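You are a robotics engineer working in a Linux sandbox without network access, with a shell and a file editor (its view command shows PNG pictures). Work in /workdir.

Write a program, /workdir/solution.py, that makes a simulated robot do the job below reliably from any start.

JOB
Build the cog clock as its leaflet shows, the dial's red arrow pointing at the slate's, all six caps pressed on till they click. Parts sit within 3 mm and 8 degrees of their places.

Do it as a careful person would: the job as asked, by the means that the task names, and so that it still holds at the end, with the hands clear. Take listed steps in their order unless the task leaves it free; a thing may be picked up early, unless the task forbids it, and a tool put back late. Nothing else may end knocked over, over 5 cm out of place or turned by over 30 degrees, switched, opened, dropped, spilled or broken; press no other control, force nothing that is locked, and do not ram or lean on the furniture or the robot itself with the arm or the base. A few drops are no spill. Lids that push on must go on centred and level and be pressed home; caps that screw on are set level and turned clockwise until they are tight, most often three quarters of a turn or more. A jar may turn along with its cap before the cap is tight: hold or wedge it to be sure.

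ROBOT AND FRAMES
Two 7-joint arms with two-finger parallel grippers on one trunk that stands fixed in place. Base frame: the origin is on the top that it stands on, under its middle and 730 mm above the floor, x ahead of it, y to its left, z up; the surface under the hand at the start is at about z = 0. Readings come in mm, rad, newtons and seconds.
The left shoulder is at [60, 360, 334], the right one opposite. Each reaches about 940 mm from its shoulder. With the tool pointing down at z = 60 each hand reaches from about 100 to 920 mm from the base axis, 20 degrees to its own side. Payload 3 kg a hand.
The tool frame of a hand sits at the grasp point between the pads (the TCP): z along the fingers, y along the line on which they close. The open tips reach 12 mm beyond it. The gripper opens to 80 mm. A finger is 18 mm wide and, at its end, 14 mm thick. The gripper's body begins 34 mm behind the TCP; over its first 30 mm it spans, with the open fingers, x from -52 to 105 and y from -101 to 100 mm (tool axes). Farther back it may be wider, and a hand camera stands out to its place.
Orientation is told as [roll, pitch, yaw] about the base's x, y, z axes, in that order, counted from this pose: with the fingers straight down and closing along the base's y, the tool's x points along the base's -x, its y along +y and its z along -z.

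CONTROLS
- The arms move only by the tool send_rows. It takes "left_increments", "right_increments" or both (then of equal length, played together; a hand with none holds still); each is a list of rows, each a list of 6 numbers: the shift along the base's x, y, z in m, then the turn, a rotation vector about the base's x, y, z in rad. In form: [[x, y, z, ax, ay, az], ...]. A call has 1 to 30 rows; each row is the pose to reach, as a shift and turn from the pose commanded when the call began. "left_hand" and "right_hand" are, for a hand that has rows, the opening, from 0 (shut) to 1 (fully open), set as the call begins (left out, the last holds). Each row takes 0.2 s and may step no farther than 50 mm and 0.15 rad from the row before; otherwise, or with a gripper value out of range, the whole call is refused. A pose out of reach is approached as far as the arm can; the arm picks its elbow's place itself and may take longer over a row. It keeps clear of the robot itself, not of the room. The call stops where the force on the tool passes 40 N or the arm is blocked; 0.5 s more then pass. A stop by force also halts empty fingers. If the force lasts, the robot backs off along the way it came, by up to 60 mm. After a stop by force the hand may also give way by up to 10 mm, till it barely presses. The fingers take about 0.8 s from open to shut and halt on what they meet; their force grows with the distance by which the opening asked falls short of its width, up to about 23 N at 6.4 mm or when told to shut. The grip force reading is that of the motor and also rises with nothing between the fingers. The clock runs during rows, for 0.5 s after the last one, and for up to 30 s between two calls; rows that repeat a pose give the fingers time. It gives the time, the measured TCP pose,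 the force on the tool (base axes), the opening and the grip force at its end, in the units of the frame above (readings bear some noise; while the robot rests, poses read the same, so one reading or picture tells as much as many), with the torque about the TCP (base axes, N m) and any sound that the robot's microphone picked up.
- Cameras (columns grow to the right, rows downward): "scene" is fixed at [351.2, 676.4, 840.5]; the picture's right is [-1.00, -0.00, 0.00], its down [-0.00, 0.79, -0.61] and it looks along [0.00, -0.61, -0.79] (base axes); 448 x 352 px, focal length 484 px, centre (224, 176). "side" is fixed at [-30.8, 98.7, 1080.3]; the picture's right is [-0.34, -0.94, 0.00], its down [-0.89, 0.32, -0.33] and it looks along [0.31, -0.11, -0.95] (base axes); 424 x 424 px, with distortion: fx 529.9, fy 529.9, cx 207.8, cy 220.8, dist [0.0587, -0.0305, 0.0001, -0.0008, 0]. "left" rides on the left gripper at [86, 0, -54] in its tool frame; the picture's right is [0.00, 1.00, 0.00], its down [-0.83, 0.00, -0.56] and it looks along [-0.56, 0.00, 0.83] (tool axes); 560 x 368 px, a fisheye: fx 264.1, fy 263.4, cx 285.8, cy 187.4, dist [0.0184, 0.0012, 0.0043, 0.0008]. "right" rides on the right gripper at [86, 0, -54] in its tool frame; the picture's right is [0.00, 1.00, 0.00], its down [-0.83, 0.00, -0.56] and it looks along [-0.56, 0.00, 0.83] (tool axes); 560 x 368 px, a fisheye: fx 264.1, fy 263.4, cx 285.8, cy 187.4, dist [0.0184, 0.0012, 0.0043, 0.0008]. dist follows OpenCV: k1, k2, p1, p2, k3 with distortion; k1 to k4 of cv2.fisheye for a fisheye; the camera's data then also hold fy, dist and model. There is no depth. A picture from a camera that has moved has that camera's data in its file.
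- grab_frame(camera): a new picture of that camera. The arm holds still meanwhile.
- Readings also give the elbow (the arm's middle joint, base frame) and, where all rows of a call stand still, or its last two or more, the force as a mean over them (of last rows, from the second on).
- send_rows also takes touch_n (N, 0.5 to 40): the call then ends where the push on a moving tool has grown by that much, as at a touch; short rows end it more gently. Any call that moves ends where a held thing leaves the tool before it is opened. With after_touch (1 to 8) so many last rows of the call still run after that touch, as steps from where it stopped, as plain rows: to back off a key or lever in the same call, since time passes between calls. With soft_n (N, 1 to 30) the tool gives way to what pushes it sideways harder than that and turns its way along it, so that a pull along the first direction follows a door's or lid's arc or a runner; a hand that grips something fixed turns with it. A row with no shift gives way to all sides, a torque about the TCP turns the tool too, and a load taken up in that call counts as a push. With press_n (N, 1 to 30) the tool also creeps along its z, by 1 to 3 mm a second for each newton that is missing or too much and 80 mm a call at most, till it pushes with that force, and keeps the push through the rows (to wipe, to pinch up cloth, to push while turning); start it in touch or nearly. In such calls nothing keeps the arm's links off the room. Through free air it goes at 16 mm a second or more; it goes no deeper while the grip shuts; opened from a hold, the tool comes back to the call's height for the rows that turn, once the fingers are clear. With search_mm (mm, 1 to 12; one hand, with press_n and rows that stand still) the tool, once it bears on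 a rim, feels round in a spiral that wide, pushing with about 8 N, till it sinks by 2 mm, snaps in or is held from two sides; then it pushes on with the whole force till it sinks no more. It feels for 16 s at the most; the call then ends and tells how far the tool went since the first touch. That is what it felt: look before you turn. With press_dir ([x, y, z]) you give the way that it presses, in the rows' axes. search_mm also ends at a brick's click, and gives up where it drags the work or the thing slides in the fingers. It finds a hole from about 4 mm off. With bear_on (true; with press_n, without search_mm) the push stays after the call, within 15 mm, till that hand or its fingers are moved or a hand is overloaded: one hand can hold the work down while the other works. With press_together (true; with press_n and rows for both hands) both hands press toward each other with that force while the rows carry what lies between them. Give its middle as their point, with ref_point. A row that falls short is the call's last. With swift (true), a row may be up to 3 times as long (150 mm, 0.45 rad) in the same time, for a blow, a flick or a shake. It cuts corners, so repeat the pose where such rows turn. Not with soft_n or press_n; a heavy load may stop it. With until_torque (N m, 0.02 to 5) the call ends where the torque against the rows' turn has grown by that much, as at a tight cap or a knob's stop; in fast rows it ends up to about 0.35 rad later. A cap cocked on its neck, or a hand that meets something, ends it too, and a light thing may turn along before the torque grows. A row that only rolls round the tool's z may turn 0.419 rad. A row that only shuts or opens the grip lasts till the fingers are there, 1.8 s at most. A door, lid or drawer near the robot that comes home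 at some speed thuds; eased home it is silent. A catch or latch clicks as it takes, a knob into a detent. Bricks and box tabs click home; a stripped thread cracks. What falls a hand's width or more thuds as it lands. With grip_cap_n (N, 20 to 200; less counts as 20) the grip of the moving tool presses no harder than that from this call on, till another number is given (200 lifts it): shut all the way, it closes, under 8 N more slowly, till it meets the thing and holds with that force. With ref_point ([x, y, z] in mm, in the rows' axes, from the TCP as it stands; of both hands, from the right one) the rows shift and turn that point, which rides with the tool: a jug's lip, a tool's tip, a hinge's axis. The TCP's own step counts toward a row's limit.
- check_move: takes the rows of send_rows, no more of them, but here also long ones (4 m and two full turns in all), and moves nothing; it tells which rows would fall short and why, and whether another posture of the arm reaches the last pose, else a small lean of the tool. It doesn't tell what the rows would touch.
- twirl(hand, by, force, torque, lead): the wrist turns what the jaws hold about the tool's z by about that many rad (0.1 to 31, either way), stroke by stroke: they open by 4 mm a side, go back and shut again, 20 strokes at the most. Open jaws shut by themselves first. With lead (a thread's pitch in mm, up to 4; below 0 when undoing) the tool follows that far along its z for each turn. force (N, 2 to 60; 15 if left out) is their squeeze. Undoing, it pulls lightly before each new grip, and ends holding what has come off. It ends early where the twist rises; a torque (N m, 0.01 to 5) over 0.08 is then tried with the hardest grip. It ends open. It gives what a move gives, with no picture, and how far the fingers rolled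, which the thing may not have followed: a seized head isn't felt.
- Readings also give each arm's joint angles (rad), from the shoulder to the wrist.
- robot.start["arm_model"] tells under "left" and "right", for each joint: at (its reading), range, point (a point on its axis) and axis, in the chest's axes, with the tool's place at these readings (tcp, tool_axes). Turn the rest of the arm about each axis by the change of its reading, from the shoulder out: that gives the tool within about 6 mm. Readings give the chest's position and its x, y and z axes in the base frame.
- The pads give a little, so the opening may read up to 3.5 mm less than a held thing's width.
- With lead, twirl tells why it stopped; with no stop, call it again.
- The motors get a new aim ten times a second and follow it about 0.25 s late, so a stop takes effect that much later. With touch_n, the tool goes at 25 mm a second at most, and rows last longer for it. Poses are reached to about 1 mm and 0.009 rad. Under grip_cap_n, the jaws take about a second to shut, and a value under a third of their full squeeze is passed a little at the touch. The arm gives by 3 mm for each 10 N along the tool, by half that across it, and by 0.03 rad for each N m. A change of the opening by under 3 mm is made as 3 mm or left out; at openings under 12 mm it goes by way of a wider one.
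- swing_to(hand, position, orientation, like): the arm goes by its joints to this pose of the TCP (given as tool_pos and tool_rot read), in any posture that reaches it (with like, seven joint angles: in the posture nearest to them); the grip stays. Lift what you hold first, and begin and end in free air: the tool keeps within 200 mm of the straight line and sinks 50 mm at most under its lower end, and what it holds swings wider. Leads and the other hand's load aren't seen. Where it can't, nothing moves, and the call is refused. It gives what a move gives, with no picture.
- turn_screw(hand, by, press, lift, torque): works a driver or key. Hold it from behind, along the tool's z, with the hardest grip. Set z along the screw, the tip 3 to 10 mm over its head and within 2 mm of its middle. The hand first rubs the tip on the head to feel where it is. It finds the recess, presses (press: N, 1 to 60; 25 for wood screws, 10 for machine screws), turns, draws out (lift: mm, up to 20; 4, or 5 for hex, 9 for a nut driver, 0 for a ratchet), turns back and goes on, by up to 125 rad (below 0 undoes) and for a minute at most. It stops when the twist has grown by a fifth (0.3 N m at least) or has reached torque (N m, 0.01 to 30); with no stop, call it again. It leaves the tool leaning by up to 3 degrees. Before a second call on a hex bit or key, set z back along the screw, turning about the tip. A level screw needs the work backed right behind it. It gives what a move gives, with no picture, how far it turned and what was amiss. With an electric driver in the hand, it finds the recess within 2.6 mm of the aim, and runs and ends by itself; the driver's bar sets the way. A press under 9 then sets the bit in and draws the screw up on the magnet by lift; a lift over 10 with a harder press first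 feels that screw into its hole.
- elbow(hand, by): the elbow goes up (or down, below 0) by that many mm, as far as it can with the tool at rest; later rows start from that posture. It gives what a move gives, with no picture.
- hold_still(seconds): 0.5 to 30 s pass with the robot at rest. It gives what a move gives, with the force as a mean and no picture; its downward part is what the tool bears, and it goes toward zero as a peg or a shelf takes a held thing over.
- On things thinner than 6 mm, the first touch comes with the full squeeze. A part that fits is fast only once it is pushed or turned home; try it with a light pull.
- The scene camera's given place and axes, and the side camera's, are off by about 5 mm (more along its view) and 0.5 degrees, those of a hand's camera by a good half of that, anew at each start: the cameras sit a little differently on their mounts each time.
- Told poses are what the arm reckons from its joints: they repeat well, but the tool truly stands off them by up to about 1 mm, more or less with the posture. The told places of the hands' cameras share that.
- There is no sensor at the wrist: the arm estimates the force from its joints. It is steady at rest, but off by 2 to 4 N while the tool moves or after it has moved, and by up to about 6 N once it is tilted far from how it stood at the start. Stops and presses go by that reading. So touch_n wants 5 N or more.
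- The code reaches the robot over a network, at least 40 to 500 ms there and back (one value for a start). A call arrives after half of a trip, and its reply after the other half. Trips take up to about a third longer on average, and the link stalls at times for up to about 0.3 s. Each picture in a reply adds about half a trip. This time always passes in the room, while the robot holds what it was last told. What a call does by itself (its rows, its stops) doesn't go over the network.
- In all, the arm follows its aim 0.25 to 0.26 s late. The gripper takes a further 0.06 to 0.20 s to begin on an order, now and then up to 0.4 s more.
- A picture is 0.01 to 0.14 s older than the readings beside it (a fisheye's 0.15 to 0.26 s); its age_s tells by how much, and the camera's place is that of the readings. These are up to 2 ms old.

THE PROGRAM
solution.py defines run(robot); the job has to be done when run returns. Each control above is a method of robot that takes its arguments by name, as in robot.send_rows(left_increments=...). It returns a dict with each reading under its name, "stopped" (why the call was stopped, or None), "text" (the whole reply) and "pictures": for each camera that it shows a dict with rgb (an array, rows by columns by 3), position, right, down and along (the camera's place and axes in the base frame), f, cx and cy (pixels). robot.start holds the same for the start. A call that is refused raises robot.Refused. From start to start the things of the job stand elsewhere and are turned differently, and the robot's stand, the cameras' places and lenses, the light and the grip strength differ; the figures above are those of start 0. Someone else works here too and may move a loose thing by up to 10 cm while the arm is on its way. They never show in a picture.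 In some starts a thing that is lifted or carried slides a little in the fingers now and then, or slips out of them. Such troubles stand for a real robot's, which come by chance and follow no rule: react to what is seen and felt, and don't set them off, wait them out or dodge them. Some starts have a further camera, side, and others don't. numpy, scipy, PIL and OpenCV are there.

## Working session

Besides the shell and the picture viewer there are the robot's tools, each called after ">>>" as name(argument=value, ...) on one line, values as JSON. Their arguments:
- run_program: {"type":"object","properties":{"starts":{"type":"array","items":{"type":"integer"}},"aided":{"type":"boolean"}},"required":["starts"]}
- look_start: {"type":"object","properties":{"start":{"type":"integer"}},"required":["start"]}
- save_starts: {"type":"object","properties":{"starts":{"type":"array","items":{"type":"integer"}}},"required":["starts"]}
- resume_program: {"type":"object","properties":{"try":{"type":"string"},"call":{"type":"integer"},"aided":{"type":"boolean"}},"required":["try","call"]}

Start 0 reads:
time: 0.0
left_tool_pos: [624.2, 120.3, 256.6]
left_tool_rot: [0.0, 0.0, 0.0]
left_contact_force: [0.0, 0.0, 0.0]
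left_torque: [0.0, 0.0, 0.0]
left_gripper_width: 80.0
left_grasp_force: 0.0
left_joint angles: [0.316, 0.271, 0.093, 1.915, -0.031, 0.958, 0.422]
left_elbow: [213.1, 302.1, 617.1]
right_tool_pos: [504.5, -358.4, 324.8]
right_tool_rot: [0.0, 0.0, 0.0]
right_contact_force: [0.0, 0.0, 0.0]
right_torque: [0.0, 0.0, 0.0]
right_gripper_width: 80.0
right_grasp_force: 0.1
right_joint angles: [0.005, -0.302, -0.002, 2.417, 0.0, 1.026, 0.003]
right_elbow: [45.1, -360.1, 660.0]
chest position: [0.0, -0.0, 334.2]
chest axes: [[1.0, 0.0004, 0.0], [-0.0004, 1.0, 0.0], [0.0, 0.0, 1.0]]
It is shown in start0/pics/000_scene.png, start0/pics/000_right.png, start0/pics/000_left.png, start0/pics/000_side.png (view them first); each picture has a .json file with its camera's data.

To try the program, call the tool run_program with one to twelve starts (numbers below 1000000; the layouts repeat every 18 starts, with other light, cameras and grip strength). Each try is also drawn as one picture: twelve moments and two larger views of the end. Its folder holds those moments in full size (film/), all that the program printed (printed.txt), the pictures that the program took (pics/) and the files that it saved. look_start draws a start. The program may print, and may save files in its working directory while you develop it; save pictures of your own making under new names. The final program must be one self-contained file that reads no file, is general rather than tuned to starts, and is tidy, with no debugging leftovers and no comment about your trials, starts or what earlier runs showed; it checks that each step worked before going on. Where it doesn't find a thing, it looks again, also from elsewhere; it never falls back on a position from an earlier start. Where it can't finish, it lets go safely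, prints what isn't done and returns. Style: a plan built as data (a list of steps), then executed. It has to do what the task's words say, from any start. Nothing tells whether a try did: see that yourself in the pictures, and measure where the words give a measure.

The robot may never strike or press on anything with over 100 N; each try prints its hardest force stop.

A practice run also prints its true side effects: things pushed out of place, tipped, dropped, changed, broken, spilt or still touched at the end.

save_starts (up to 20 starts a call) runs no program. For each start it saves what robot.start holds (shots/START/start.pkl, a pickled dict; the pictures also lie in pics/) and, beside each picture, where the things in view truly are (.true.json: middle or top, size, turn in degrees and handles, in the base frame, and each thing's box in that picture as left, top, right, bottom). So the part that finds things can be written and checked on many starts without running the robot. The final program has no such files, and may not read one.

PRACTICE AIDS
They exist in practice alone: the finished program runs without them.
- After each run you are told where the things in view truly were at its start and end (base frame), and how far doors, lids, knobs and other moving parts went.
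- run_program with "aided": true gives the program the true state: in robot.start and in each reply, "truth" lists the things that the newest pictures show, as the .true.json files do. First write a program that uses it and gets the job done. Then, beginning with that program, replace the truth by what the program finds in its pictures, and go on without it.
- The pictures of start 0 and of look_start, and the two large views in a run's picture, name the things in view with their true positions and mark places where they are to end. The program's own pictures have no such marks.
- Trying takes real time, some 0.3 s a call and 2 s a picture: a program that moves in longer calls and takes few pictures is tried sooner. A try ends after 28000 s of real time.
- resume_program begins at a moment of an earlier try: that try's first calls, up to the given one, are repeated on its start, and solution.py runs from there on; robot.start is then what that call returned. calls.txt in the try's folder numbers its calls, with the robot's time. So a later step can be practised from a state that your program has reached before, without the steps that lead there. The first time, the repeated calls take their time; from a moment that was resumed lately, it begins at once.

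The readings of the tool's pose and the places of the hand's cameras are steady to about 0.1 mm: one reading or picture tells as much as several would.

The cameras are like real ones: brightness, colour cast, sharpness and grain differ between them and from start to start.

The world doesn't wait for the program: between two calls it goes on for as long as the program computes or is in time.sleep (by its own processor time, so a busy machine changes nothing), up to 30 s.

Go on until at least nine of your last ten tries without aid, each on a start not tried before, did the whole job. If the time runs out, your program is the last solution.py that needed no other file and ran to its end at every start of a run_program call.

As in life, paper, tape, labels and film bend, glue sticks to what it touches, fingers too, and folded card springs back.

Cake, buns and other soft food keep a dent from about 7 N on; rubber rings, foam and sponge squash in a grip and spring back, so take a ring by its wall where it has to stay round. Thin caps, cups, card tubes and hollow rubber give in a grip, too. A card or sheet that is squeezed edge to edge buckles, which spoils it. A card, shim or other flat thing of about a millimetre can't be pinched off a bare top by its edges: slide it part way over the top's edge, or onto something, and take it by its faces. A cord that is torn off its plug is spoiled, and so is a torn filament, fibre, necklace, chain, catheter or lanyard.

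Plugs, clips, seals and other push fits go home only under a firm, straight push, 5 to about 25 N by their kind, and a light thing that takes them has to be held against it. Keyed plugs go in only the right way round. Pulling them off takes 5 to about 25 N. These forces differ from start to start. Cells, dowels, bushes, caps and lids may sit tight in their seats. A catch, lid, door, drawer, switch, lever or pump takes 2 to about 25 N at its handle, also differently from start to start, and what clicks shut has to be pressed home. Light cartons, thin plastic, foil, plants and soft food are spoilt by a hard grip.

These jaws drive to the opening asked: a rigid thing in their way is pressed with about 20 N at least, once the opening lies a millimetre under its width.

```bash
cd /workdir; ls -laR . | head -50; for f in start0/pics/*.json; do echo $f; cat $f; echo; done; nproc; free -g; python3 -V; pip list 2>/dev/null
```

```text
.:
total 16
drwxr-xr-x  4 agent agent 4096 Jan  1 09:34 .
drwxr-xr-x 22 root  root  4096 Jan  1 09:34 ..
drwxr-xr-x  2 agent agent 4096 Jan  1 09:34 pics
drwxr-xr-x  3 agent agent 4096 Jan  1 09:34 start0

./pics:
total 8
drwxr-xr-x 2 agent agent 4096 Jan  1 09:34 .
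drwxr-xr-x 4 agent agent 4096 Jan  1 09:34 ..

./start0:
total 12
drwxr-xr-x 3 agent agent 4096 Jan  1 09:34 .
drwxr-xr-x 4 agent agent 4096 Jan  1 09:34 ..
drwxr-xr-x 2 agent agent 4096 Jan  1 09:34 pics

./start0/pics:
total 1164
drwxr-xr-x 2 agent agent   4096 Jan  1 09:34 .
drwxr-xr-x 3 agent agent   4096 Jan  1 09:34 ..
-rw-r--r-- 1 agent agent    267 Jan  1  1970 000_left.json
-rw-r--r-- 1 agent agent 312819 Jan  1  1970 000_left.png
-rw-r--r-- 1 agent agent    267 Jan  1  1970 000_right.json
-rw-r--r-- 1 agent agent 292114 Jan  1  1970 000_right.png
-rw-r--r-- 1 agent agent    192 Jan  1  1970 000_scene.json
-rw-r--r-- 1 agent agent 239965 Jan  1  1970 000_scene.png
-rw-r--r-- 1 agent agent    273 Jan  1  1970 000_side.json
-rw-r--r-- 1 agent agent 313335 Jan  1  1970 000_side.png
start0/pics/000_left.json
{"position": [536.8, 119.9, 310.2], "right": [0.0003, 1.0, 0.0005], "down": [0.8267, -0.0006, 0.5626], "along": [0.5626, 0.0003, -0.8267], "f": 264.1, "cx": 285.8, "cy": 187.4, "fy": 263.4, "dist": [0.0184, 0.0012, 0.0043, 0.0008], "model": "fisheye", "age_s": 0.234}
start0/pics/000_right.json
{"position": [417.1, -358.4, 378.7], "right": [0.0003, 1.0, -0.0], "down": [0.8268, -0.0002, 0.5625], "along": [0.5625, -0.0002, -0.8268], "f": 264.1, "cx": 285.8, "cy": 187.4, "fy": 263.4, "dist": [0.0184, 0.0012, 0.0043, 0.0008], "model": "fisheye", "age_s": 0.214}
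start0/pics/000_scene.json
{"position": [351.2, 676.4, 840.5], "right": [-1.0, -0.0049, 0.0], "down": [-0.0039, 0.7919, -0.6106], "along": [0.003, -0.6106, -0.7919], "f": 483.6, "cx": 224.0, "cy": 176.0, "age_s": 0.074}
start0/pics/000_side.json
{"position": [-30.8, 98.7, 1080.3], "right": [-0.3413, -0.94, 0.0], "down": [-0.8885, 0.3226, -0.3262], "along": [0.3067, -0.1113, -0.9453], "f": 529.9, "cx": 207.8, "cy": 220.8, "fy": 529.9, "dist": [0.0587, -0.0305, 0.0001, -0.0008, 0], "model": "radial", "age_s": 0.069}
2
               total        used        free      shared  buff/cache   available
Mem:               3           0           3           0           0           3
Swap:              0           0           0
Python 3.13.15
```

View /workdir/start0/pics/000_scene.png

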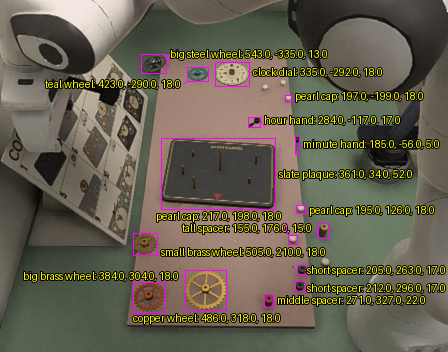

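View /workdir/start0/pics/000_right.png

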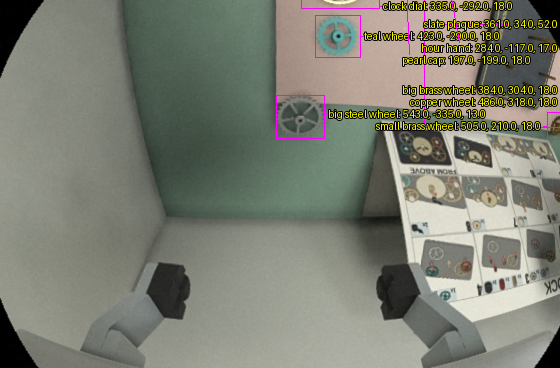

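View /workdir/start0/pics/000_left.png

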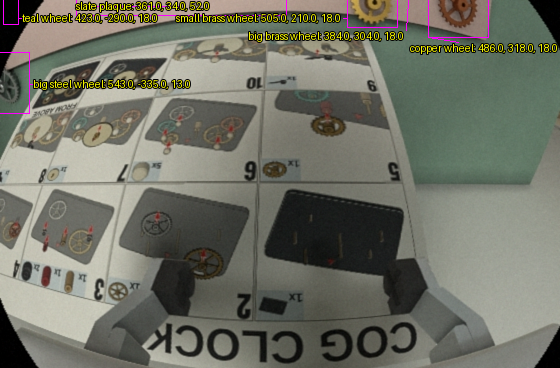

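View /workdir/start0/pics/000_side.png

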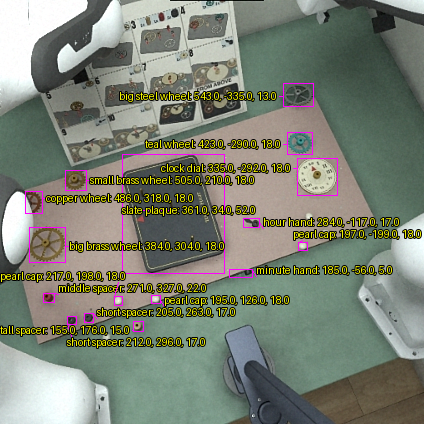

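>>> save_starts(starts=[0,1,2,3,4,5,6,7,8,9,10,11,12,13,14,15,16,17])

```text
shots/0: start.pkl, pics/000_scene.true.json, pics/000_right.true.json, pics/000_left.true.json, pics/000_side.true.json
shots/1: start.pkl, pics/000_scene.true.json, pics/000_right.true.json, pics/000_left.true.json, pics/000_side.true.json
shots/2: start.pkl, pics/000_scene.true.json, pics/000_right.true.json, pics/000_left.true.json, pics/000_side.true.json
shots/3: start.pkl, pics/000_scene.true.json, pics/000_right.true.json, pics/000_left.true.json, pics/000_side.true.json
shots/4: start.pkl, pics/000_scene.true.json, pics/000_right.true.json, pics/000_left.true.json, pics/000_side.true.json
shots/5: start.pkl, pics/000_scene.true.json, pics/000_right.true.json, pics/000_left.true.json, pics/000_side.true.json
shots/6: start.pkl, pics/000_scene.true.json, pics/000_right.true.json, pics/000_left.true.json, pics/000_side.true.json
shots/7: start.pkl, pics/000_scene.true.json, pics/000_right.true.json, pics/000_left.true.json, pics/000_side.true.json
shots/8: start.pkl, pics/000_scene.true.json, pics/000_right.true.json, pics/000_left.true.json, pics/000_side.true.json
shots/9: start.pkl, pics/000_scene.true.json, pics/000_right.true.json, pics/000_left.true.json, pics/000_side.true.json
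shots/10: start.pkl, pics/000_scene.true.json, pics/000_right.true.json, pics/000_left.true.json, pics/000_side.true.json
shots/11: start.pkl, pics/000_scene.true.json, pics/000_right.true.json, pics/000_left.true.json, pics/000_side.true.json
shots/12: start.pkl, pics/000_scene.true.json, pics/000_right.true.json, pics/000_left.true.json, pics/000_side.true.json
shots/13: start.pkl, pics/000_scene.true.json, pics/000_right.true.json, pics/000_left.true.json, pics/000_side.true.json
shots/14: start.pkl, pics/000_scene.true.json, pics/000_right.true.json, pics/000_left.true.json, pics/000_side.true.json
shots/15: start.pkl, pics/000_scene.true.json, pics/000_right.true.json, pics/000_left.true.json, pics/000_side.true.json
shots/16: start.pkl, pics/000_scene.true.json, pics/000_right.true.json, pics/000_left.true.json, pics/000_side.true.json
shots/17: start.pkl, pics/000_scene.true.json, pics/000_right.true.json, pics/000_left.true.json, pics/000_side.true.json
```

```bash
cd /workdir; python3 -c "
import numpy, scipy, PIL, cv2
print(numpy.__version__, scipy.__version__, PIL.__version__, cv2.__version__)
"; python3 -m pip list 2>/dev/null; which gcc g++ cc; python3 -c "help('modules')" 2>/dev/null | head -80
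```

```text
2.3.5 1.16.1 12.3.0 4.12.0

Please wait a moment while I gather a list of all available modules...

OpenGL              _stat               fcntl               readline
PIL                 _statistics         filecmp             reprlib
__future__          _string             fileinput           resource
__hello__           _strptime           fnmatch             rlcompleter
__phello__          _struct             fractions           robot_link
_abc                _suggestions        fsspec              runpy
_aix_support        _symtable           ftplib              sched
_android_support    _sysconfig          functools           scipy
_apple_support      _sysconfigdata__linux_x86_64-linux-gnu gc                  secrets
_ast                _testbuffer         genericpath         select
_asyncio            _testcapi           getopt              selectors
_bisect             _testclinic         getpass             shelve
_blake2             _testclinic_limited gettext             shlex
_bz2                _testexternalinspection glfw                shutil
_codecs             _testimportmultiple glob                signal
_codecs_cn          _testinternalcapi   graphlib            site
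_codecs_hk          _testlimitedcapi    grp                 smtplib
_codecs_iso2022     _testmultiphase     gzip                socket
_codecs_jp          _testsinglephase    hashlib             socketserver
_codecs_kr          _thread             heapq               sqlite3
_codecs_tw          _threading_local    hmac                sre_compile
_collections        _tokenize           html                sre_constants
_collections_abc    _tracemalloc        http                sre_parse
_colorize           _typing             idlelib             ssl
_compat_pickle      _uuid               imaplib             stat
_compression        _warnings           importlib           statistics
_contextvars        _weakref            importlib_resources string
_csv                _weakrefset         inspect             stringprep
_ctypes             _xxtestfuzz         io                  struct
_ctypes_test        _zoneinfo           ipaddress           subprocess
_curses             abc                 itertools           symtable
_curses_panel       absl                json                sys
_datetime           antigravity         keyword             sysconfig
_dbm                argparse            linecache           syslog
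_decimal            array               locale              tabnanny
_elementtree        ast                 logging             tarfile
_functools          asyncio             lzma                tempfile
_gdbm               atexit              mailbox             termios
_hashlib            base64              marshal             test
_heapq              bdb                 math                textwrap
_imp                binascii            mimetypes           this
_interpchannels     bisect              mmap                threading
_interpqueues       builtins            modulefinder        time
_interpreters       bz2                 mujoco              timeit
_io                 cProfile            multiprocessing     tkinter
_ios_support        calendar            netrc               token
_json               cmath               ntpath              tokenize
_locale             cmd                 nturl2path          tomllib
_lsprof             code                numbers             trace
_lzma               codecs              numpy               traceback
_markupbase         codeop              opcode              tracemalloc
_md5                collections         operator            tty
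_multibytecodec     colorsys            optparse            turtle
_multiprocessing    compileall          os                  turtledemo
_opcode             concurrent          pathlib             types
_opcode_metadata    configparser        pdb                 typing
_operator           contextlib          pickle              typing_extensions
_osx_support        contextvars         pickletools         unicodedata
_pickle             copy                pkgutil             unittest
_posixshmem         copyreg             platform            urllib
_posixsubprocess    csv                 plistlib            uuid
_py_abc             ctypes              poplib              venv
_pydatetime         curses              posix               warnings
_pydecimal          cv2                 posixpath           wave
_pyio               dataclasses         pprint              weakref
_pylong             datetime            profile             webbrowser
_pyrepl             dbm                 pstats              wsgiref
_queue              decimal             pty                 xml
_random             difflib             pwd                 xmlrpc
_sha1               dis                 py_compile          xxlimited
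_sha2               doctest             pyclbr              xxlimited_35
_sha3               email               pydoc               xxsubtype
_signal             encodings           pydoc_data          zipapp
_sitebuiltins       ensurepip           pyexpat             zipfile
_socket             enum                queue               zipimport
_sqlite3            errno               quopri              zipp
_sre                etils               random              zlibwhich: no gcc in (/usr/local/sbin:/usr/local/bin:/usr/sbin:/usr/bin:/sbin:/bin)
which: no g++ in (/usr/local/sbin:/usr/local/bin:/usr/sbin:/usr/bin:/sbin:/bin)
which: no cc in (/usr/local/sbin:/usr/local/bin:/usr/sbin:/usr/bin:/sbin:/bin)
```

```bash
cd /workdir; ls shots/0 shots/0/pics; for f in shots/0/pics/*.true.json; do echo $f; cat $f; echo; done; python3 -c "
import pickle
s=pickle.load(open('shots/0/start.pkl','rb'))
for k,v in s.items():
    if k=='pictures':
        for c,p in v.items(): print(c,{a:(b if a!='rgb' else b.shape) for a,b in p.items()})
    else: print(k,':',v)
"
```

```text
shots/0:
pics
start.pkl

shots/0/pics:
000_left.json
000_left.png
000_left.true.json
000_right.json
000_right.png
000_right.true.json
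000_scene.json
000_scene.png
000_scene.true.json
000_side.json
000_side.png
000_side.true.json
shots/0/pics/000_left.true.json
{"time_s": 0.0, "things": [{"name": "slate plaque", "centre": [361.0, 34.0, 52.0], "size": [236.0, 170.0, 80.0], "yaw": -4.0, "tilt": 0, "foot_top_z": [12.0, 92.0], "box": [76, -122, 286, 15]}, {"name": "big brass wheel", "centre": [384.0, 304.0, 18.0], "size": [75.0, 75.0, 12.0], "yaw": 28.0, "tilt": 0, "foot_top_z": [12.0, 24.0], "box": [410, -107, 506, -28]}, {"name": "copper wheel", "centre": [486.0, 318.0, 18.0], "size": [55.0, 55.0, 12.0], "yaw": 174.0, "tilt": 0, "foot_top_z": [12.0, 24.0], "box": [428, -27, 488, 37]}, {"name": "short spacer", "centre": [205.0, 263.0, 17.0], "size": [16.0, 16.0, 10.0], "yaw": -36.0, "tilt": 0, "foot_top_z": [12.0, 22.0]}, {"name": "big steel wheel", "centre": [543.0, -335.0, 13.0], "size": [69.0, 69.0, 12.0], "yaw": -148.0, "tilt": 12, "foot_top_z": [-3.0, 29.0], "box": [-17, 52, 29, 113]}, {"name": "teal wheel", "centre": [423.0, -290.0, 18.0], "size": [53.0, 53.0, 12.0], "yaw": 10.0, "tilt": 0, "foot_top_z": [12.0, 24.0], "box": [3, -4, 18, 24]}, {"name": "short spacer", "centre": [212.0, 296.0, 17.0], "size": [16.0, 16.0, 10.0], "yaw": 179.0, "tilt": 0, "foot_top_z": [12.0, 22.0]}, {"name": "small brass wheel", "centre": [505.0, 210.0, 18.0], "size": [45.0, 45.0, 12.0], "yaw": -4.0, "tilt": 0, "foot_top_z": [12.0, 24.0], "box": [347, -20, 397, 27]}, {"name": "middle spacer", "centre": [271.0, 327.0, 22.0], "size": [16.0, 16.0, 20.0], "yaw": -117.0, "tilt": 0, "foot_top_z": [12.0, 32.0]}, {"name": "tall spacer", "centre": [155.0, 176.0, 15.0], "size": [16.0, 16.0, 30.0], "yaw": -78.0, "tilt": 0, "foot_top_z": [0.0, 30.0]}, {"name": "clock dial", "centre": [335.0, -292.0, 18.0], "size": [88.0, 88.0, 12.0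], "yaw": -90.0, "tilt": 0, "foot_top_z": [12.0, 24.0]}, {"name": "hour hand", "centre": [284.0, -117.0, 17.0], "size": [15.0, 37.0, 9.0], "yaw": -49.0, "tilt": 0, "foot_top_z": [12.0, 21.0]}, {"name": "minute hand", "centre": [185.0, -56.0, 5.0], "size": [15.0, 48.0, 9.0], "yaw": 90.0, "tilt": 90, "foot_top_z": [-6.0, 16.0]}, {"name": "pearl cap", "centre": [195.0, 126.0, 18.0], "size": [16.0, 16.0, 12.0], "yaw": -55.0, "tilt": 0, "foot_top_z": [12.0, 24.0]}, {"name": "pearl cap", "centre": [197.0, -199.0, 18.0], "size": [16.0, 16.0, 12.0], "yaw": -54.0, "tilt": 0, "foot_top_z": [12.0, 24.0]}, {"name": "pearl cap", "centre": [217.0, 198.0, 18.0], "size": [16.0, 16.0, 12.0], "yaw": 56.0, "tilt": 0, "foot_top_z": [12.0, 24.0]}]}
shots/0/pics/000_right.true.json
{"time_s": 0.0, "things": [{"name": "slate plaque", "centre": [361.0, 34.0, 52.0], "size": [236.0, 170.0, 80.0], "yaw": -4.0, "tilt": 0, "foot_top_z": [12.0, 92.0], "box": [424, -80, 593, 127]}, {"name": "big brass wheel", "centre": [384.0, 304.0, 18.0], "size": [75.0, 75.0, 12.0], "yaw": 28.0, "tilt": 0, "foot_top_z": [12.0, 24.0], "box": [583, 81, 588, 97]}, {"name": "copper wheel", "centre": [486.0, 318.0, 18.0], "size": [55.0, 55.0, 12.0], "yaw": 174.0, "tilt": 0, "foot_top_z": [12.0, 24.0], "box": [572, 108, 592, 139]}, {"name": "short spacer", "centre": [205.0, 263.0, 17.0], "size": [16.0, 16.0, 10.0], "yaw": -36.0, "tilt": 0, "foot_top_z": [12.0, 22.0]}, {"name": "big steel wheel", "centre": [543.0, -335.0, 13.0], "size": [69.0, 69.0, 12.0], "yaw": -148.0, "tilt": 12, "foot_top_z": [-3.0, 29.0], "box": [276, 95, 324, 138]}, {"name": "teal wheel", "centre": [423.0, -290.0, 18.0], "size": [53.0, 53.0, 12.0], "yaw": 10.0, "tilt": 0, "foot_top_z": [12.0, 24.0], "box": [315, 15, 360, 57]}, {"name": "short spacer",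 "centre": [212.0, 296.0, 17.0], "size": [16.0, 16.0, 10.0], "yaw": 179.0, "tilt": 0, "foot_top_z": [12.0, 22.0]}, {"name": "small brass wheel", "centre": [505.0, 210.0, 18.0], "size": [45.0, 45.0, 12.0], "yaw": -4.0, "tilt": 0, "foot_top_z": [12.0, 24.0], "box": [547, 112, 565, 139]}, {"name": "middle spacer", "centre": [271.0, 327.0, 22.0], "size": [16.0, 16.0, 20.0], "yaw": -117.0, "tilt": 0, "foot_top_z": [12.0, 32.0]}, {"name": "tall spacer", "centre": [155.0, 176.0, 15.0], "size": [16.0, 16.0, 30.0], "yaw": -78.0, "tilt": 0, "foot_top_z": [0.0, 30.0]}, {"name": "clock dial", "centre": [335.0, -292.0, 18.0], "size": [88.0, 88.0, 12.0], "yaw": -90.0, "tilt": 0, "foot_top_z": [12.0, 24.0], "box": [301, -62, 379, 8]}, {"name": "hour hand", "centre": [284.0, -117.0, 17.0], "size": [15.0, 37.0, 9.0], "yaw": -49.0, "tilt": 0, "foot_top_z": [12.0, 21.0], "box": [447, -54, 471, -24]}, {"name": "minute hand", "centre": [185.0, -56.0, 5.0], "size": [15.0, 48.0, 9.0], "yaw": 90.0, "tilt": 90, "foot_top_z": [-6.0, 16.0]}, {"name": "pearl cap", "centre": [195.0, 126.0, 18.0], "size": [16.0, 16.0, 12.0], "yaw": -55.0, "tilt": 0, "foot_top_z": [12.0, 24.0]}, {"name": "pearl cap", "centre": [197.0, -199.0, 18.0], "size": [16.0, 16.0, 12.0], "yaw": -54.0, "tilt": 0, "foot_top_z": [12.0, 24.0], "box": [402, -109, 417, -100]}, {"name": "pearl cap", "centre": [217.0, 198.0, 18.0], "size": [16.0, 16.0, 12.0], "yaw": 56.0, "tilt": 0, "foot_top_z": [12.0, 24.0]}]}
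shots/0/pics/000_scene.true.json
{"time_s": 0.0, "things": [{"name": "slate plaque", "centre": [361.0, 34.0, 52.0], "size": [236.0, 170.0, 80.0], "yaw": -4.0, "tilt": 0, "foot_top_z": [12.0, 92.0], "box": [161, 138, 275, 209]}, {"name": "big brass wheel", "centre": [384.0, 304.0, 18.0], "size": [75.0, 75.0, 12.0], "yaw": 28.0, "tilt": 0, "foot_top_z": [12.0, 24.0], "box": [185, 270, 226, 310]}, {"name": "copper wheel", "centre": [486.0, 318.0, 18.0], "size": [55.0, 55.0, 12.0], "yaw": 174.0, "tilt": 0, "foot_top_z": [12.0, 24.0], "box": [133, 282, 165, 312]}, {"name": "short spacer", "centre": [205.0, 263.0, 17.0], "size": [16.0, 16.0, 10.0], "yaw": -36.0, "tilt": 0, "foot_top_z": [12.0, 22.0], "box": [297, 265, 306, 274]}, {"name": "big steel wheel", "centre": [543.0, -335.0, 13.0], "size": [69.0, 69.0, 12.0], "yaw": -148.0, "tilt": 12, "foot_top_z": [-3.0, 29.0], "box": [141, 54, 166, 73]}, {"name": "teal wheel", "centre": [423.0, -290.0, 18.0], "size": [53.0, 53.0, 12.0], "yaw": 10.0, "tilt": 0, "foot_top_z": [12.0, 24.0], "box": [187, 67, 208, 81]}, {"name": "short spacer", "centre": [212.0, 296.0, 17.0], "size": [16.0, 16.0, 10.0], "yaw": 179.0, "tilt": 0, "foot_top_z": [12.0, 22.0], "box": [295, 281, 304, 291]}, {"name": "small brass wheel", "centre": [505.0, 210.0, 18.0], "size": [45.0, 45.0, 12.0], "yaw": -4.0, "tilt": 0, "foot_top_z": [12.0, 24.0], "box": [133, 233, 157, 255]}, {"name": "middle spacer", "centre": [271.0, 327.0, 22.0], "size": [16.0, 16.0, 20.0], "yaw": -117.0, "tilt": 0, "foot_top_z": [12.0, 32.0], "box": [264, 294, 273, 307]}, {"name": "tall spacer", "centre": [155.0, 176.0, 15.0], "size": [16.0, 16.0, 30.0], "yaw": -78.0, "tilt": 0, "foot_top_z": [0.0, 30.0], "box": [318, 223, 328, 238]}, {"name": "clock dial", "centre": [335.0, -292.0, 18.0],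 "size": [88.0, 88.0, 12.0], "yaw": -90.0, "tilt": 0, "foot_top_z": [12.0, 24.0], "box": [215, 62, 249, 86]}, {"name": "hour hand", "centre": [284.0, -117.0, 17.0], "size": [15.0, 37.0, 9.0], "yaw": -49.0, "tilt": 0, "foot_top_z": [12.0, 21.0], "box": [248, 117, 260, 127]}, {"name": "minute hand", "centre": [185.0, -56.0, 5.0], "size": [15.0, 48.0, 9.0], "yaw": 90.0, "tilt": 90, "foot_top_z": [-6.0, 16.0], "box": [295, 136, 299, 154]}, {"name": "pearl cap", "centre": [195.0, 126.0, 18.0], "size": [16.0, 16.0, 12.0], "yaw": -55.0, "tilt": 0, "foot_top_z": [12.0, 24.0], "box": [296, 205, 305, 213]}, {"name": "pearl cap", "centre": [197.0, -199.0, 18.0], "size": [16.0, 16.0, 12.0], "yaw": -54.0, "tilt": 0, "foot_top_z": [12.0, 24.0], "box": [285, 95, 291, 102]}, {"name": "pearl cap", "centre": [217.0, 198.0, 18.0], "size": [16.0, 16.0, 12.0], "yaw": 56.0, "tilt": 0, "foot_top_z": [12.0, 24.0], "box": [288, 235, 297, 244]}]}
shots/0/pics/000_side.true.json
{"time_s": 0.0, "things": [{"name": "slate plaque", "centre": [361.0, 34.0, 52.0], "size": [236.0, 170.0, 80.0], "yaw": -4.0, "tilt": 0, "foot_top_z": [12.0, 92.0], "box": [122, 154, 224, 273]}, {"name": "big brass wheel", "centre": [384.0, 304.0, 18.0], "size": [75.0, 75.0, 12.0], "yaw": 28.0, "tilt": 0, "foot_top_z": [12.0, 24.0], "box": [29, 227, 65, 262]}, {"name": "copper wheel", "centre": [486.0, 318.0, 18.0], "size": [55.0, 55.0, 12.0], "yaw": 174.0, "tilt": 0, "foot_top_z": [12.0, 24.0], "box": [25, 191, 42, 213]}, {"name": "short spacer", "centre": [205.0, 263.0, 17.0], "size": [16.0, 16.0, 10.0], "yaw": -36.0, "tilt": 0, "foot_top_z": [12.0, 22.0], "box": [84, 313, 93, 322]}, {"name": "big steel wheel", "centre": [543.0, -335.0, 13.0], "size": [69.0, 69.0, 12.0], "yaw": -148.0, "tilt": 12, "foot_top_z": [-3.0, 29.0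], "box": [283, 83, 313, 106]}, {"name": "teal wheel", "centre": [423.0, -290.0, 18.0], "size": [53.0, 53.0, 12.0], "yaw": 10.0, "tilt": 0, "foot_top_z": [12.0, 24.0], "box": [287, 132, 312, 154]}, {"name": "short spacer", "centre": [212.0, 296.0, 17.0], "size": [16.0, 16.0, 10.0], "yaw": 179.0, "tilt": 0, "foot_top_z": [12.0, 22.0], "box": [67, 316, 76, 324]}, {"name": "small brass wheel", "centre": [505.0, 210.0, 18.0], "size": [45.0, 45.0, 12.0], "yaw": -4.0, "tilt": 0, "foot_top_z": [12.0, 24.0], "box": [65, 170, 86, 190]}, {"name": "middle spacer", "centre": [271.0, 327.0, 22.0], "size": [16.0, 16.0, 20.0], "yaw": -117.0, "tilt": 0, "foot_top_z": [12.0, 32.0], "box": [43, 293, 54, 302]}, {"name": "tall spacer", "centre": [155.0, 176.0, 15.0], "size": [16.0, 16.0, 30.0], "yaw": -78.0, "tilt": 0, "foot_top_z": [0.0, 30.0], "box": [133, 321, 143, 331]}, {"name": "clock dial", "centre": [335.0, -292.0, 18.0], "size": [88.0, 88.0, 12.0], "yaw": -90.0, "tilt": 0, "foot_top_z": [12.0, 24.0], "box": [297, 158, 337, 195]}, {"name": "hour hand", "centre": [284.0, -117.0, 17.0], "size": [15.0, 37.0, 9.0], "yaw": -49.0, "tilt": 0, "foot_top_z": [12.0, 21.0], "box": [243, 218, 259, 227]}, {"name": "minute hand", "centre": [185.0, -56.0, 5.0], "size": [15.0, 48.0, 9.0], "yaw": 90.0, "tilt": 90, "foot_top_z": [-6.0, 16.0], "box": [229, 269, 252, 277]}, {"name": "pearl cap", "centre": [195.0, 126.0, 18.0], "size": [16.0, 16.0, 12.0], "yaw": -55.0, "tilt": 0, "foot_top_z": [12.0, 24.0], "box": [151, 295, 160, 303]}, {"name": "pearl cap", "centre": [197.0, -199.0, 18.0], "size": [16.0, 16.0, 12.0], "yaw": -54.0, "tilt": 0, "foot_top_z": [12.0, 24.0], "box": [298, 242, 307, 250]}, {"name": "pearl cap", "centre": [217.0, 198.0, 18.0], "size": [16.0, 16.0, 12.0], "yaw": 56.0, "tilt": 0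, "foot_top_z": [12.0, 24.0], "box": [114, 296, 122, 305]}]}
stopped : None
text : time: 0.0
left_tool_pos: [624.2, 120.3, 256.6]
left_tool_rot: [0.0, 0.0, 0.0]
left_contact_force: [0.0, 0.0, 0.0]
left_torque: [0.0, 0.0, 0.0]
left_gripper_width: 80.0
left_grasp_force: 0.0
left_joint angles: [0.316, 0.271, 0.093, 1.915, -0.031, 0.958, 0.422]
left_elbow: [213.1, 302.1, 617.1]
right_tool_pos: [504.5, -358.4, 324.8]
right_tool_rot: [0.0, 0.0, 0.0]
right_contact_force: [0.0, 0.0, 0.0]
right_torque: [0.0, 0.0, 0.0]
right_gripper_width: 80.0
right_grasp_force: 0.1
right_joint angles: [0.005, -0.302, -0.002, 2.417, 0.0, 1.026, 0.003]
right_elbow: [45.1, -360.1, 660.0]
chest position: [0.0, -0.0, 334.2]
chest axes: [[1.0, 0.0004, 0.0], [-0.0004, 1.0, 0.0], [0.0, 0.0, 1.0]]
time : 0.0
left_tool_pos : [624.2, 120.3, 256.6]
left_tool_rot : [0.0, 0.0, 0.0]
left_contact_force : [0.0, 0.0, 0.0]
left_torque : [0.0, 0.0, 0.0]
left_gripper_width : 80.0
left_grasp_force : 0.0
left_joint angles : [0.316, 0.271, 0.093, 1.915, -0.031, 0.958, 0.422]
left_elbow : [213.1, 302.1, 617.1]
right_tool_pos : [504.5, -358.4, 324.8]
right_tool_rot : [0.0, 0.0, 0.0]
right_contact_force : [0.0, 0.0, 0.0]
right_torque : [0.0, 0.0, 0.0]
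right_gripper_width : 80.0
right_grasp_force : 0.1
right_joint angles : [0.005, -0.302, -0.002, 2.417, 0.0, 1.026, 0.003]
right_elbow : [45.1, -360.1, 660.0]
chest position : [0.0, -0.0, 334.2]
chest axes : [[1.0, 0.0004, 0.0], [-0.0004, 1.0, 0.0], [0.0, 0.0, 1.0]]
scene {'position': array([351.2, 676.4, 840.5]), 'right': array([-1.    , -0.0049,  0.    ]), 'down': array([-0.0039,  0.7919, -0.6106]), 'along': array([ 0.003 , -0.6106, -0.7919]), 'f': 483.6, 'cx': 224.0, 'cy': 176.0, 'age_s': 0.074, 'rgb': (352, 448, 3)}
right {'position': array([ 417.1, -358.4,  378.7]), 'right': array([ 3.e-04,  1.e+00, -0.e+00]), 'down': array([ 8.268e-01, -2.000e-04,  5.625e-01]), 'along': array([ 5.625e-01, -2.000e-04, -8.268e-01]), 'f': 264.1, 'cx': 285.8, 'cy': 187.4, 'fy': 263.4, 'dist': array([0.0184, 0.0012, 0.0043, 0.0008]), 'model': 'fisheye', 'age_s': 0.214, 'rgb': (368, 560, 3)}
left {'position': array([536.8, 119.9, 310.2]), 'right': array([3.e-04, 1.e+00, 5.e-04]), 'down': array([ 8.267e-01, -6.000e-04,  5.626e-01]), 'along': array([ 5.626e-01,  3.000e-04, -8.267e-01]), 'f': 264.1, 'cx': 285.8, 'cy': 187.4, 'fy': 263.4, 'dist': array([0.0184, 0.0012, 0.0043, 0.0008]), 'model': 'fisheye', 'age_s': 0.234, 'rgb': (368, 560, 3)}
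side {'position': array([ -30.8,   98.7, 1080.3]), 'right': array([-0.3413, -0.94  ,  0.    ]), 'down': array([-0.8885,  0.3226, -0.3262]), 'along': array([ 0.3067, -0.1113, -0.9453]), 'f': 529.9, 'cx': 207.8, 'cy': 220.8, 'fy': 529.9, 'dist': array([ 0.0587, -0.0305,  0.0001, -0.0008,  0.    ]), 'model': 'radial', 'age_s': 0.069, 'rgb': (424, 424, 3)}
arm_model : {'left': {'at': [0.31521, 0.26965, 0.0932, 1.91428, -0.03089, 0.95906, 0.42307], 'range': [[-2.86234, 2.86234], [-1.72788, 1.72788], [-2.86234, 2.86234], [0.10472, 3.03687], [-2.86234, 2.86234], [-0.57596, 3.12414], [-3.64774, 2.07694]], 'point': [[60.0, 360.0, 0.0], [60.0, 360.0, 0.0], [140.0, 333.9, 304.6], [212.9, 302.1, 282.7], [543.9, 156.0, 129.7], [543.9, 156.0, 129.7], [624.2, 120.0, 22.7]], 'axis': [[0.0, 0.0, -1.0], [0.3101, 0.9507, 0.0], [-0.2533, 0.0826, -0.9639], [0.3939, 0.9188, -0.0248], [-0.7467, 0.3356, 0.5743], [0.4103, 0.912, 0.0005], [-0.0002, -0.0004, 1.0]], 'slides': [False, False, False, False, False, False, False], 'tcp': [624.2, 120.0, -77.3], 'tool_axes': [[-1.0, -0.0003, -0.0002], [-0.0003, 1.0, 0.0004], [0.0002, 0.0004, -1.0]]}, 'right': {'at': [0.00506, -0.30107, -0.00192, 2.41693, -0.00087, 1.02556, 0.00332], 'range': [[-2.86234, 2.86234], [-1.72788, 1.72788], [-2.86234, 2.86234], [0.10472, 3.03687], [-2.86234, 2.86234], [-0.57596, 3.12414], [-3.64774, 2.07694]], 'point': [[60.0, -360.0, 0.0], [60.0, -360.0, 0.0], [-33.7, -360.5, 301.8], [45.1, -360.2, 326.3], [416.2, -359.0, 197.7], [416.2, -359.0, 197.7], [504.2, -358.7, 90.7]], 'axis': [[0.0, 0.0, 1.0], [-0.0051, 1.0, 0.0], [-0.2965, -0.0015, 0.955], [-0.0032, 1.0, 0.0006], [0.8551, 0.003, -0.5185], [-0.0036, 1.0, -0.0001], [0.0001, -0.0001, -1.0]], 'slides': [False, False, False, False, False, False, False], 'tcp': [504.2, -358.7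, -9.3], 'tool_axes': [[-1.0, -0.0004, -0.0001], [-0.0004, 1.0, -0.0001], [0.0001, -0.0001, -1.0]]}}
```

```bash
cd /workdir; mkdir -p dev view; cat > dev/truth_tab.py <<'E'
import json,glob,sys
for s in range(18):
    seen={}
    for f in sorted(glob.glob(f'shots/{s}/pics/*.true.json')):
        for t in json.load(open(f))['things']:
            seen[(t['name'],tuple(t['centre']))]=t
    print('START',s,len(seen))
    for k in sorted(seen):
        t=seen[k]
        print('  %-18s'%t['name'],[int(v) for v in t['centre']],[int(v) for v in t['size']],'yaw',t['yaw'],'tilt',t['tilt'],t['foot_top_z'],{a:b for a,b in t.items() if a not in('name','centre','size','yaw','tilt','foot_top_z','box')} or '')
E
python3 dev/truth_tab.py | head -130
python3 - <<'E'
from PIL import Image
ims=[Image.open(f'shots/{s}/pics/000_scene.png') for s in range(18)]
for k in range(2):
    W=Image.new('RGB',(448*3,352*3))
    for i in range(9): W.paste(ims[k*9+i].resize((448,352)),((i%3)*448,(i//3)*352))
    W.save(f'view/scenes{k}.png')
print([i.size for i in ims])
E
```

```text
START 0 16
  big brass wheel    [384, 304, 18] [75, 75, 12] yaw 28.0 tilt 0 [12.0, 24.0] 
  big steel wheel    [543, -335, 13] [69, 69, 12] yaw -148.0 tilt 12 [-3.0, 29.0] 
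  clock dial         [335, -292, 18] [88, 88, 12] yaw -90.0 tilt 0 [12.0, 24.0] 
  copper wheel       [486, 318, 18] [55, 55, 12] yaw 174.0 tilt 0 [12.0, 24.0] 
  hour hand          [284, -117, 17] [15, 37, 9] yaw -49.0 tilt 0 [12.0, 21.0] 
  middle spacer      [271, 327, 22] [16, 16, 20] yaw -117.0 tilt 0 [12.0, 32.0] 
  minute hand        [185, -56, 5] [15, 48, 9] yaw 90.0 tilt 90 [-6.0, 16.0] 
  pearl cap          [195, 126, 18] [16, 16, 12] yaw -55.0 tilt 0 [12.0, 24.0] 
  pearl cap          [197, -199, 18] [16, 16, 12] yaw -54.0 tilt 0 [12.0, 24.0] 
  pearl cap          [217, 198, 18] [16, 16, 12] yaw 56.0 tilt 0 [12.0, 24.0] 
  short spacer       [205, 263, 17] [16, 16, 10] yaw -36.0 tilt 0 [12.0, 22.0] 
  short spacer       [212, 296, 17] [16, 16, 10] yaw 179.0 tilt 0 [12.0, 22.0] 
  slate plaque       [361, 34, 52] [236, 170, 80] yaw -4.0 tilt 0 [12.0, 92.0] 
  small brass wheel  [505, 210, 18] [45, 45, 12] yaw -4.0 tilt 0 [12.0, 24.0] 
  tall spacer        [155, 176, 15] [16, 16, 30] yaw -78.0 tilt 0 [0.0, 30.0] 
  teal wheel         [423, -290, 18] [53, 53, 12] yaw 10.0 tilt 0 [12.0, 24.0] 
START 1 16
  big brass wheel    [472, 306, 18] [75, 75, 12] yaw 164.0 tilt 0 [12.0, 24.0] 
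  big steel wheel    [489, -315, 18] [69, 69, 12] yaw -92.0 tilt 0 [12.0, 24.0] 
  clock dial         [335, -292, 18] [88, 88, 12] yaw -90.0 tilt 0 [12.0, 24.0] 
  copper wheel       [460, 200, 18] [55, 55, 12] yaw -90.0 tilt 0 [12.0, 24.0] 
  hour hand          [147, -41, 5] [15, 37, 9] yaw -101.0 tilt 0 [0.0, 9.0] 
  middle spacer      [227, 327, 22] [16, 16, 20] yaw -142.0 tilt 0 [12.0, 32.0] 
  minute hand        [140, 61, 5] [15, 48, 9] yaw -33.0 tilt 0 [0.0, 9.0] 
  pearl cap          [65, 158, 6] [16, 16, 12] yaw 98.0 tilt 0 [0.0, 12.0] 
  pearl cap          [143, -162, 6] [16, 16, 12] yaw 113.0 tilt 0 [0.0, 12.0] 
  pearl cap          [237, 165, 18] [16, 16, 12] yaw -90.0 tilt 0 [12.0, 24.0] 
  short spacer       [135, 211, 5] [16, 16, 10] yaw -165.0 tilt 0 [0.0, 10.0] 
  short spacer       [218, 118, 17] [16, 16, 10] yaw 50.0 tilt 0 [12.0, 22.0] 
  slate plaque       [365, 0, 52] [236, 170, 80] yaw -90.0 tilt 0 [12.0, 92.0] 
  small brass wheel  [330, 203, 18] [45, 45, 12] yaw -180.0 tilt 0 [12.0, 24.0] 
  tall spacer        [154, 118, 15] [16, 16, 30] yaw 146.0 tilt 0 [0.0, 30.0] 
  teal wheel         [476, -168, 18] [53, 53, 12] yaw 128.0 tilt 0 [12.0, 24.0] 
START 2 16
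  big brass wheel    [514, 198, 18] [75, 75, 12] yaw -81.0 tilt 0 [12.0, 24.0] 
  big steel wheel    [533, -403, 15] [69, 69, 12] yaw 64.0 tilt 15 [-3.0, 33.0] 
  clock dial         [328, -430, 18] [88, 88, 12] yaw -70.0 tilt 0 [12.0, 24.0] 
  copper wheel       [342, 214, 18] [55, 55, 12] yaw 164.0 tilt 0 [12.0, 24.0] 
  hour hand          [199, -207, 17] [15, 37, 9] yaw 150.0 tilt 0 [12.0, 21.0] 
  middle spacer      [179, 218, 12] [16, 16, 20] yaw 153.0 tilt 27 [-2.0, 26.0] 
  minute hand        [223, -440, 17] [15, 48, 9] yaw 73.0 tilt 0 [12.0, 21.0] 
  pearl cap          [79, 59, 6] [16, 16, 12] yaw 95.0 tilt 0 [0.0, 12.0] 
  pearl cap          [119, 34, 6] [16, 16, 12] yaw -37.0 tilt 0 [0.0, 12.0] 
  pearl cap          [151, -135, 6] [16, 16, 12] yaw -144.0 tilt 0 [0.0, 12.0] 
  short spacer       [191, 145, 17] [16, 16, 10] yaw 132.0 tilt 0 [12.0, 22.0] 
  short spacer       [272, 113, 17] [16, 16, 10] yaw -87.0 tilt 0 [12.0, 22.0] 
  slate plaque       [391, -102, 52] [236, 170, 80] yaw 8.0 tilt 0 [12.0, 92.0] 
  small brass wheel  [381, 44, 18] [45, 45, 12] yaw -141.0 tilt 0 [12.0, 24.0] 
  tall spacer        [282, 197, 27] [16, 16, 30] yaw 52.0 tilt 0 [12.0, 42.0] 
  teal wheel         [486, -297, 18] [53, 53, 12] yaw 24.0 tilt 0 [12.0, 24.0] 
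START 3 16
  big brass wheel    [515, 280, 18] [75, 75, 12] yaw 162.0 tilt 0 [12.0, 24.0] 
  big steel wheel    [511, -363, 18] [69, 69, 12] yaw -135.0 tilt 0 [12.0, 24.0] 
  clock dial         [327, -335, 18] [88, 88, 12] yaw -95.0 tilt 0 [12.0, 24.0] 
  copper wheel       [362, 295, 18] [55, 55, 12] yaw -66.0 tilt 0 [12.0, 24.0] 
  hour hand          [230, -52, 17] [15, 37, 9] yaw 40.0 tilt 0 [12.0, 21.0] 
  middle spacer      [305, 397, 10] [16, 16, 20] yaw 113.0 tilt 0 [0.0, 20.0] 
  minute hand        [110, -151, 5] [15, 48, 9] yaw -53.0 tilt 0 [0.0, 9.0] 
  pearl cap          [209, -200, 18] [16, 16, 12] yaw 5.0 tilt 0 [12.0, 24.0] 
  pearl cap          [237, 165, 18] [16, 16, 12] yaw -90.0 tilt 0 [12.0, 24.0] 
  pearl cap          [253, 202, 18] [16, 16, 12] yaw 15.0 tilt 0 [12.0, 24.0] 
  short spacer       [131, 146, 5] [16, 16, 10] yaw 149.0 tilt 0 [0.0, 10.0] 
  short spacer       [218, 334, 17] [16, 16, 10] yaw 16.0 tilt 0 [12.0, 22.0] 
  slate plaque       [365, 0, 52] [236, 170, 80] yaw -90.0 tilt 0 [12.0, 92.0] 
  small brass wheel  [389, 175, 18] [45, 45, 12] yaw 67.0 tilt 0 [12.0, 24.0] 
  tall spacer        [177, 349, 15] [16, 16, 30] yaw -161.0 tilt 0 [0.0, 30.0] 
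  teal wheel         [385, -180, 18] [53, 53, 12] yaw 108.0 tilt 0 [12.0, 24.0] 
START 4 16
  big brass wheel    [493, 294, 18] [75, 75, 12] yaw 175.0 tilt 0 [12.0, 24.0] 
  big steel wheel    [508, -352, 18] [69, 69, 12] yaw -54.0 tilt 0 [12.0, 24.0] 
  clock dial         [323, -334, 18] [88, 88, 12] yaw -69.0 tilt 0 [12.0, 24.0] 
  copper wheel       [386, 161, 18] [55, 55, 12] yaw -175.0 tilt 0 [12.0, 24.0] 
  hour hand          [220, -25, 17] [15, 37, 9] yaw -13.0 tilt 0 [12.0, 21.0] 
  middle spacer      [274, 406, 10] [16, 16, 20] yaw -87.0 tilt 0 [0.0, 20.0] 
  minute hand        [139, -246, 5] [15, 48, 9] yaw 73.0 tilt 0 [0.0, 9.0] 
  pearl cap          [61, 244, 6] [16, 16, 12] yaw 16.0 tilt 0 [0.0, 12.0] 
  pearl cap          [96, 170, 6] [16, 16, 12] yaw 20.0 tilt 0 [0.0, 12.0] 
  pearl cap          [207, -147, 18] [16, 16, 12] yaw 13.0 tilt 0 [12.0, 24.0] 
  short spacer       [190, 311, 17] [16, 16, 10] yaw 49.0 tilt 0 [12.0, 22.0] 
  short spacer       [279, 168, 17] [16, 16, 10] yaw -156.0 tilt 0 [12.0, 22.0] 
  slate plaque       [424, -15, 52] [236, 170, 80] yaw -100.0 tilt 0 [12.0, 92.0] 
  small brass wheel  [387, 231, 18] [45, 45, 12] yaw -173.0 tilt 0 [12.0, 24.0] 
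  tall spacer        [162, 208, 15] [16, 16, 30] yaw 131.0 tilt 0 [0.0, 30.0] 
  teal wheel         [443, -216, 18] [53, 53, 12] yaw -47.0 tilt 0 [12.0, 24.0] 
START 5 16
  big brass wheel    [425, 274, 18] [75, 75, 12] yaw 164.0 tilt 0 [12.0, 24.0] 
  big steel wheel    [510, -338, 17] [69, 69, 12] yaw 80.0 tilt 19 [-2.0, 35.0] 
  clock dial         [293, -366, 18] [88, 88, 12] yaw -169.0 tilt 0 [12.0, 24.0] 
  copper wheel       [454, 160, 18] [55, 55, 12] yaw -91.0 tilt 0 [12.0, 24.0] 
  hour hand          [138, -25, 5] [15, 37, 9] yaw -89.0 tilt 0 [0.0, 9.0] 
  middle spacer      [240, 342, 10] [16, 16, 20] yaw -160.0 tilt 0 [0.0, 20.0] 
  minute hand        [137, 34, 5] [15, 48, 9] yaw 117.0 tilt 0 [0.0, 9.0] 
  pearl cap          [181, -181, 18] [16, 16, 12] yaw -90.0 tilt 0 [12.0, 24.0] 
  pearl cap          [216, 196, 18] [16, 16, 12] yaw 137.0 tilt 0 [12.0, 24.0] 
  pearl cap          [249, 149, 18] [16, 16, 12] yaw 130.0 tilt 0 [12.0, 24.0] 
  short spacer       [260, 113, 17] [16, 16, 10] yaw 157.0 tilt 0 [12.0, 22.0] 
  short spacer       [281, 306, 17] [16, 16, 10] yaw -166.0 tilt 0 [12.0, 22.0] 
  slate plaque       [344, -32, 52] [236, 170, 80] yaw 19.0 tilt 0 [12.0, 92.0] 
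  small brass wheel  [377, 181, 18] [45, 45, 12] yaw 141.0 tilt 0 [12.0, 24.0] 
  tall spacer        [149, 239, 15] [16, 16, 30] yaw 11.0 tilt 0 [0.0, 30.0] 
  teal wheel         [343, -238, 18] [53, 53, 12] yaw 146.0 tilt 0 [12.0, 24.0] 
START 6 16
  big brass wheel    [532, 219, 15] [75, 75, 12] yaw 61.0 tilt 14 [-3.0, 34.0] 
  big steel wheel    [522, -458, 18] [69, 69, 12] yaw -172.0 tilt 21 [-2.0, 37.0] 
  clock dial         [332, -411, 18] [88, 88, 12] yaw 82.0 tilt 0 [12.0, 24.0] 
  copper wheel       [370, 199, 18] [55, 55, 12] yaw 90.0 tilt 0 [12.0, 24.0] 
  hour hand          [189, -242, 17] [15, 37, 9] yaw 147.0 tilt 0 [12.0, 21.0] 
  middle spacer      [159, 203, 10] [16, 16, 20] yaw -124.0 tilt 0 [0.0, 20.0] 
  minute hand        [213, -149, 17] [15, 48, 9] yaw 66.0 tilt 0 [12.0, 21.0] 
  pearl cap          [58, -203, 6] [16, 16, 12] yaw -124.0 tilt 0 [0.0, 12.0] 
  pearl cap          [147, 121, 6] [16, 16, 12] yaw 64.0 tilt 0 [0.0, 12.0] 
  pearl cap          [181, 85, 6] [16, 16, 12] yaw -101.0 tilt 0 [0.0, 12.0] 
  short spacer       [208, 203, 17] [16, 16, 10] yaw 22.0 tilt 0 [12.0, 22.0] 
  short spacer       [245, 206, 17] [16, 16, 10] yaw -75.0 tilt 0 [12.0, 22.0] 
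  slate plaque       [412, -117, 52] [236, 170, 80] yaw 1.0 tilt 0 [12.0, 92.0] 
  small brass wheel  [378, 127, 18] [45, 45, 12] yaw -129.0 tilt 0 [12.0, 24.0] 
  tall spacer        [297, 216, 27] [16, 16, 30] yaw -49.0 tilt 0 [12.0, 42.0] 
  teal wheel         [435, -327, 18] [53, 53, 12] yaw 56.0 tilt 0 [12.0, 24.0] 
START 7 16
  big brass wheel    [447, 286, 18] [75, 75, 12] yaw -91.0 tilt 0 [12.0, 24.0] 
  big steel wheel    [543, -353, 6] [69, 69, 12] yaw -142.0 tilt 0 [0.0, 12.0] 
  clock dial         [322, -314, 18] [88, 88, 12] yaw -91.0 tilt 0 [12.0, 24.0] 
  copper wheel       [454, 201, 18] [55, 55, 12] yaw 1.0 tilt 0 [12.0, 24.0] 
  hour hand          [238, -312, 17] [15, 37, 9] yaw 123.0 tilt 0 [12.0, 21.0] 
  middle spacer      [271, 232, 22] [16, 16, 20] yaw 128.0 tilt 0 [12.0, 32.0] 
  minute hand        [237, 22, 17] [15, 48, 9] yaw 136.0 tilt 0 [12.0, 21.0] 
  pearl cap          [160, 255, 6] [16, 16, 12] yaw 13.0 tilt 180 [0.0, 12.0] 
  pearl cap          [183, -157, 18] [16, 16, 12] yaw 57.0 tilt 0 [12.0, 24.0] 
  pearl cap          [217, 214, 18] [16, 16, 12] yaw 84.0 tilt 0 [12.0, 24.0] 
[(448, 352), (448, 352), (448, 352), (448, 352), (448, 352), (448, 352), (448, 352), (448, 352), (448, 352), (448, 352), (448, 352), (448, 352), (448, 352), (448, 352), (448, 352), (448, 352), (448, 352), (448, 352)]
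```

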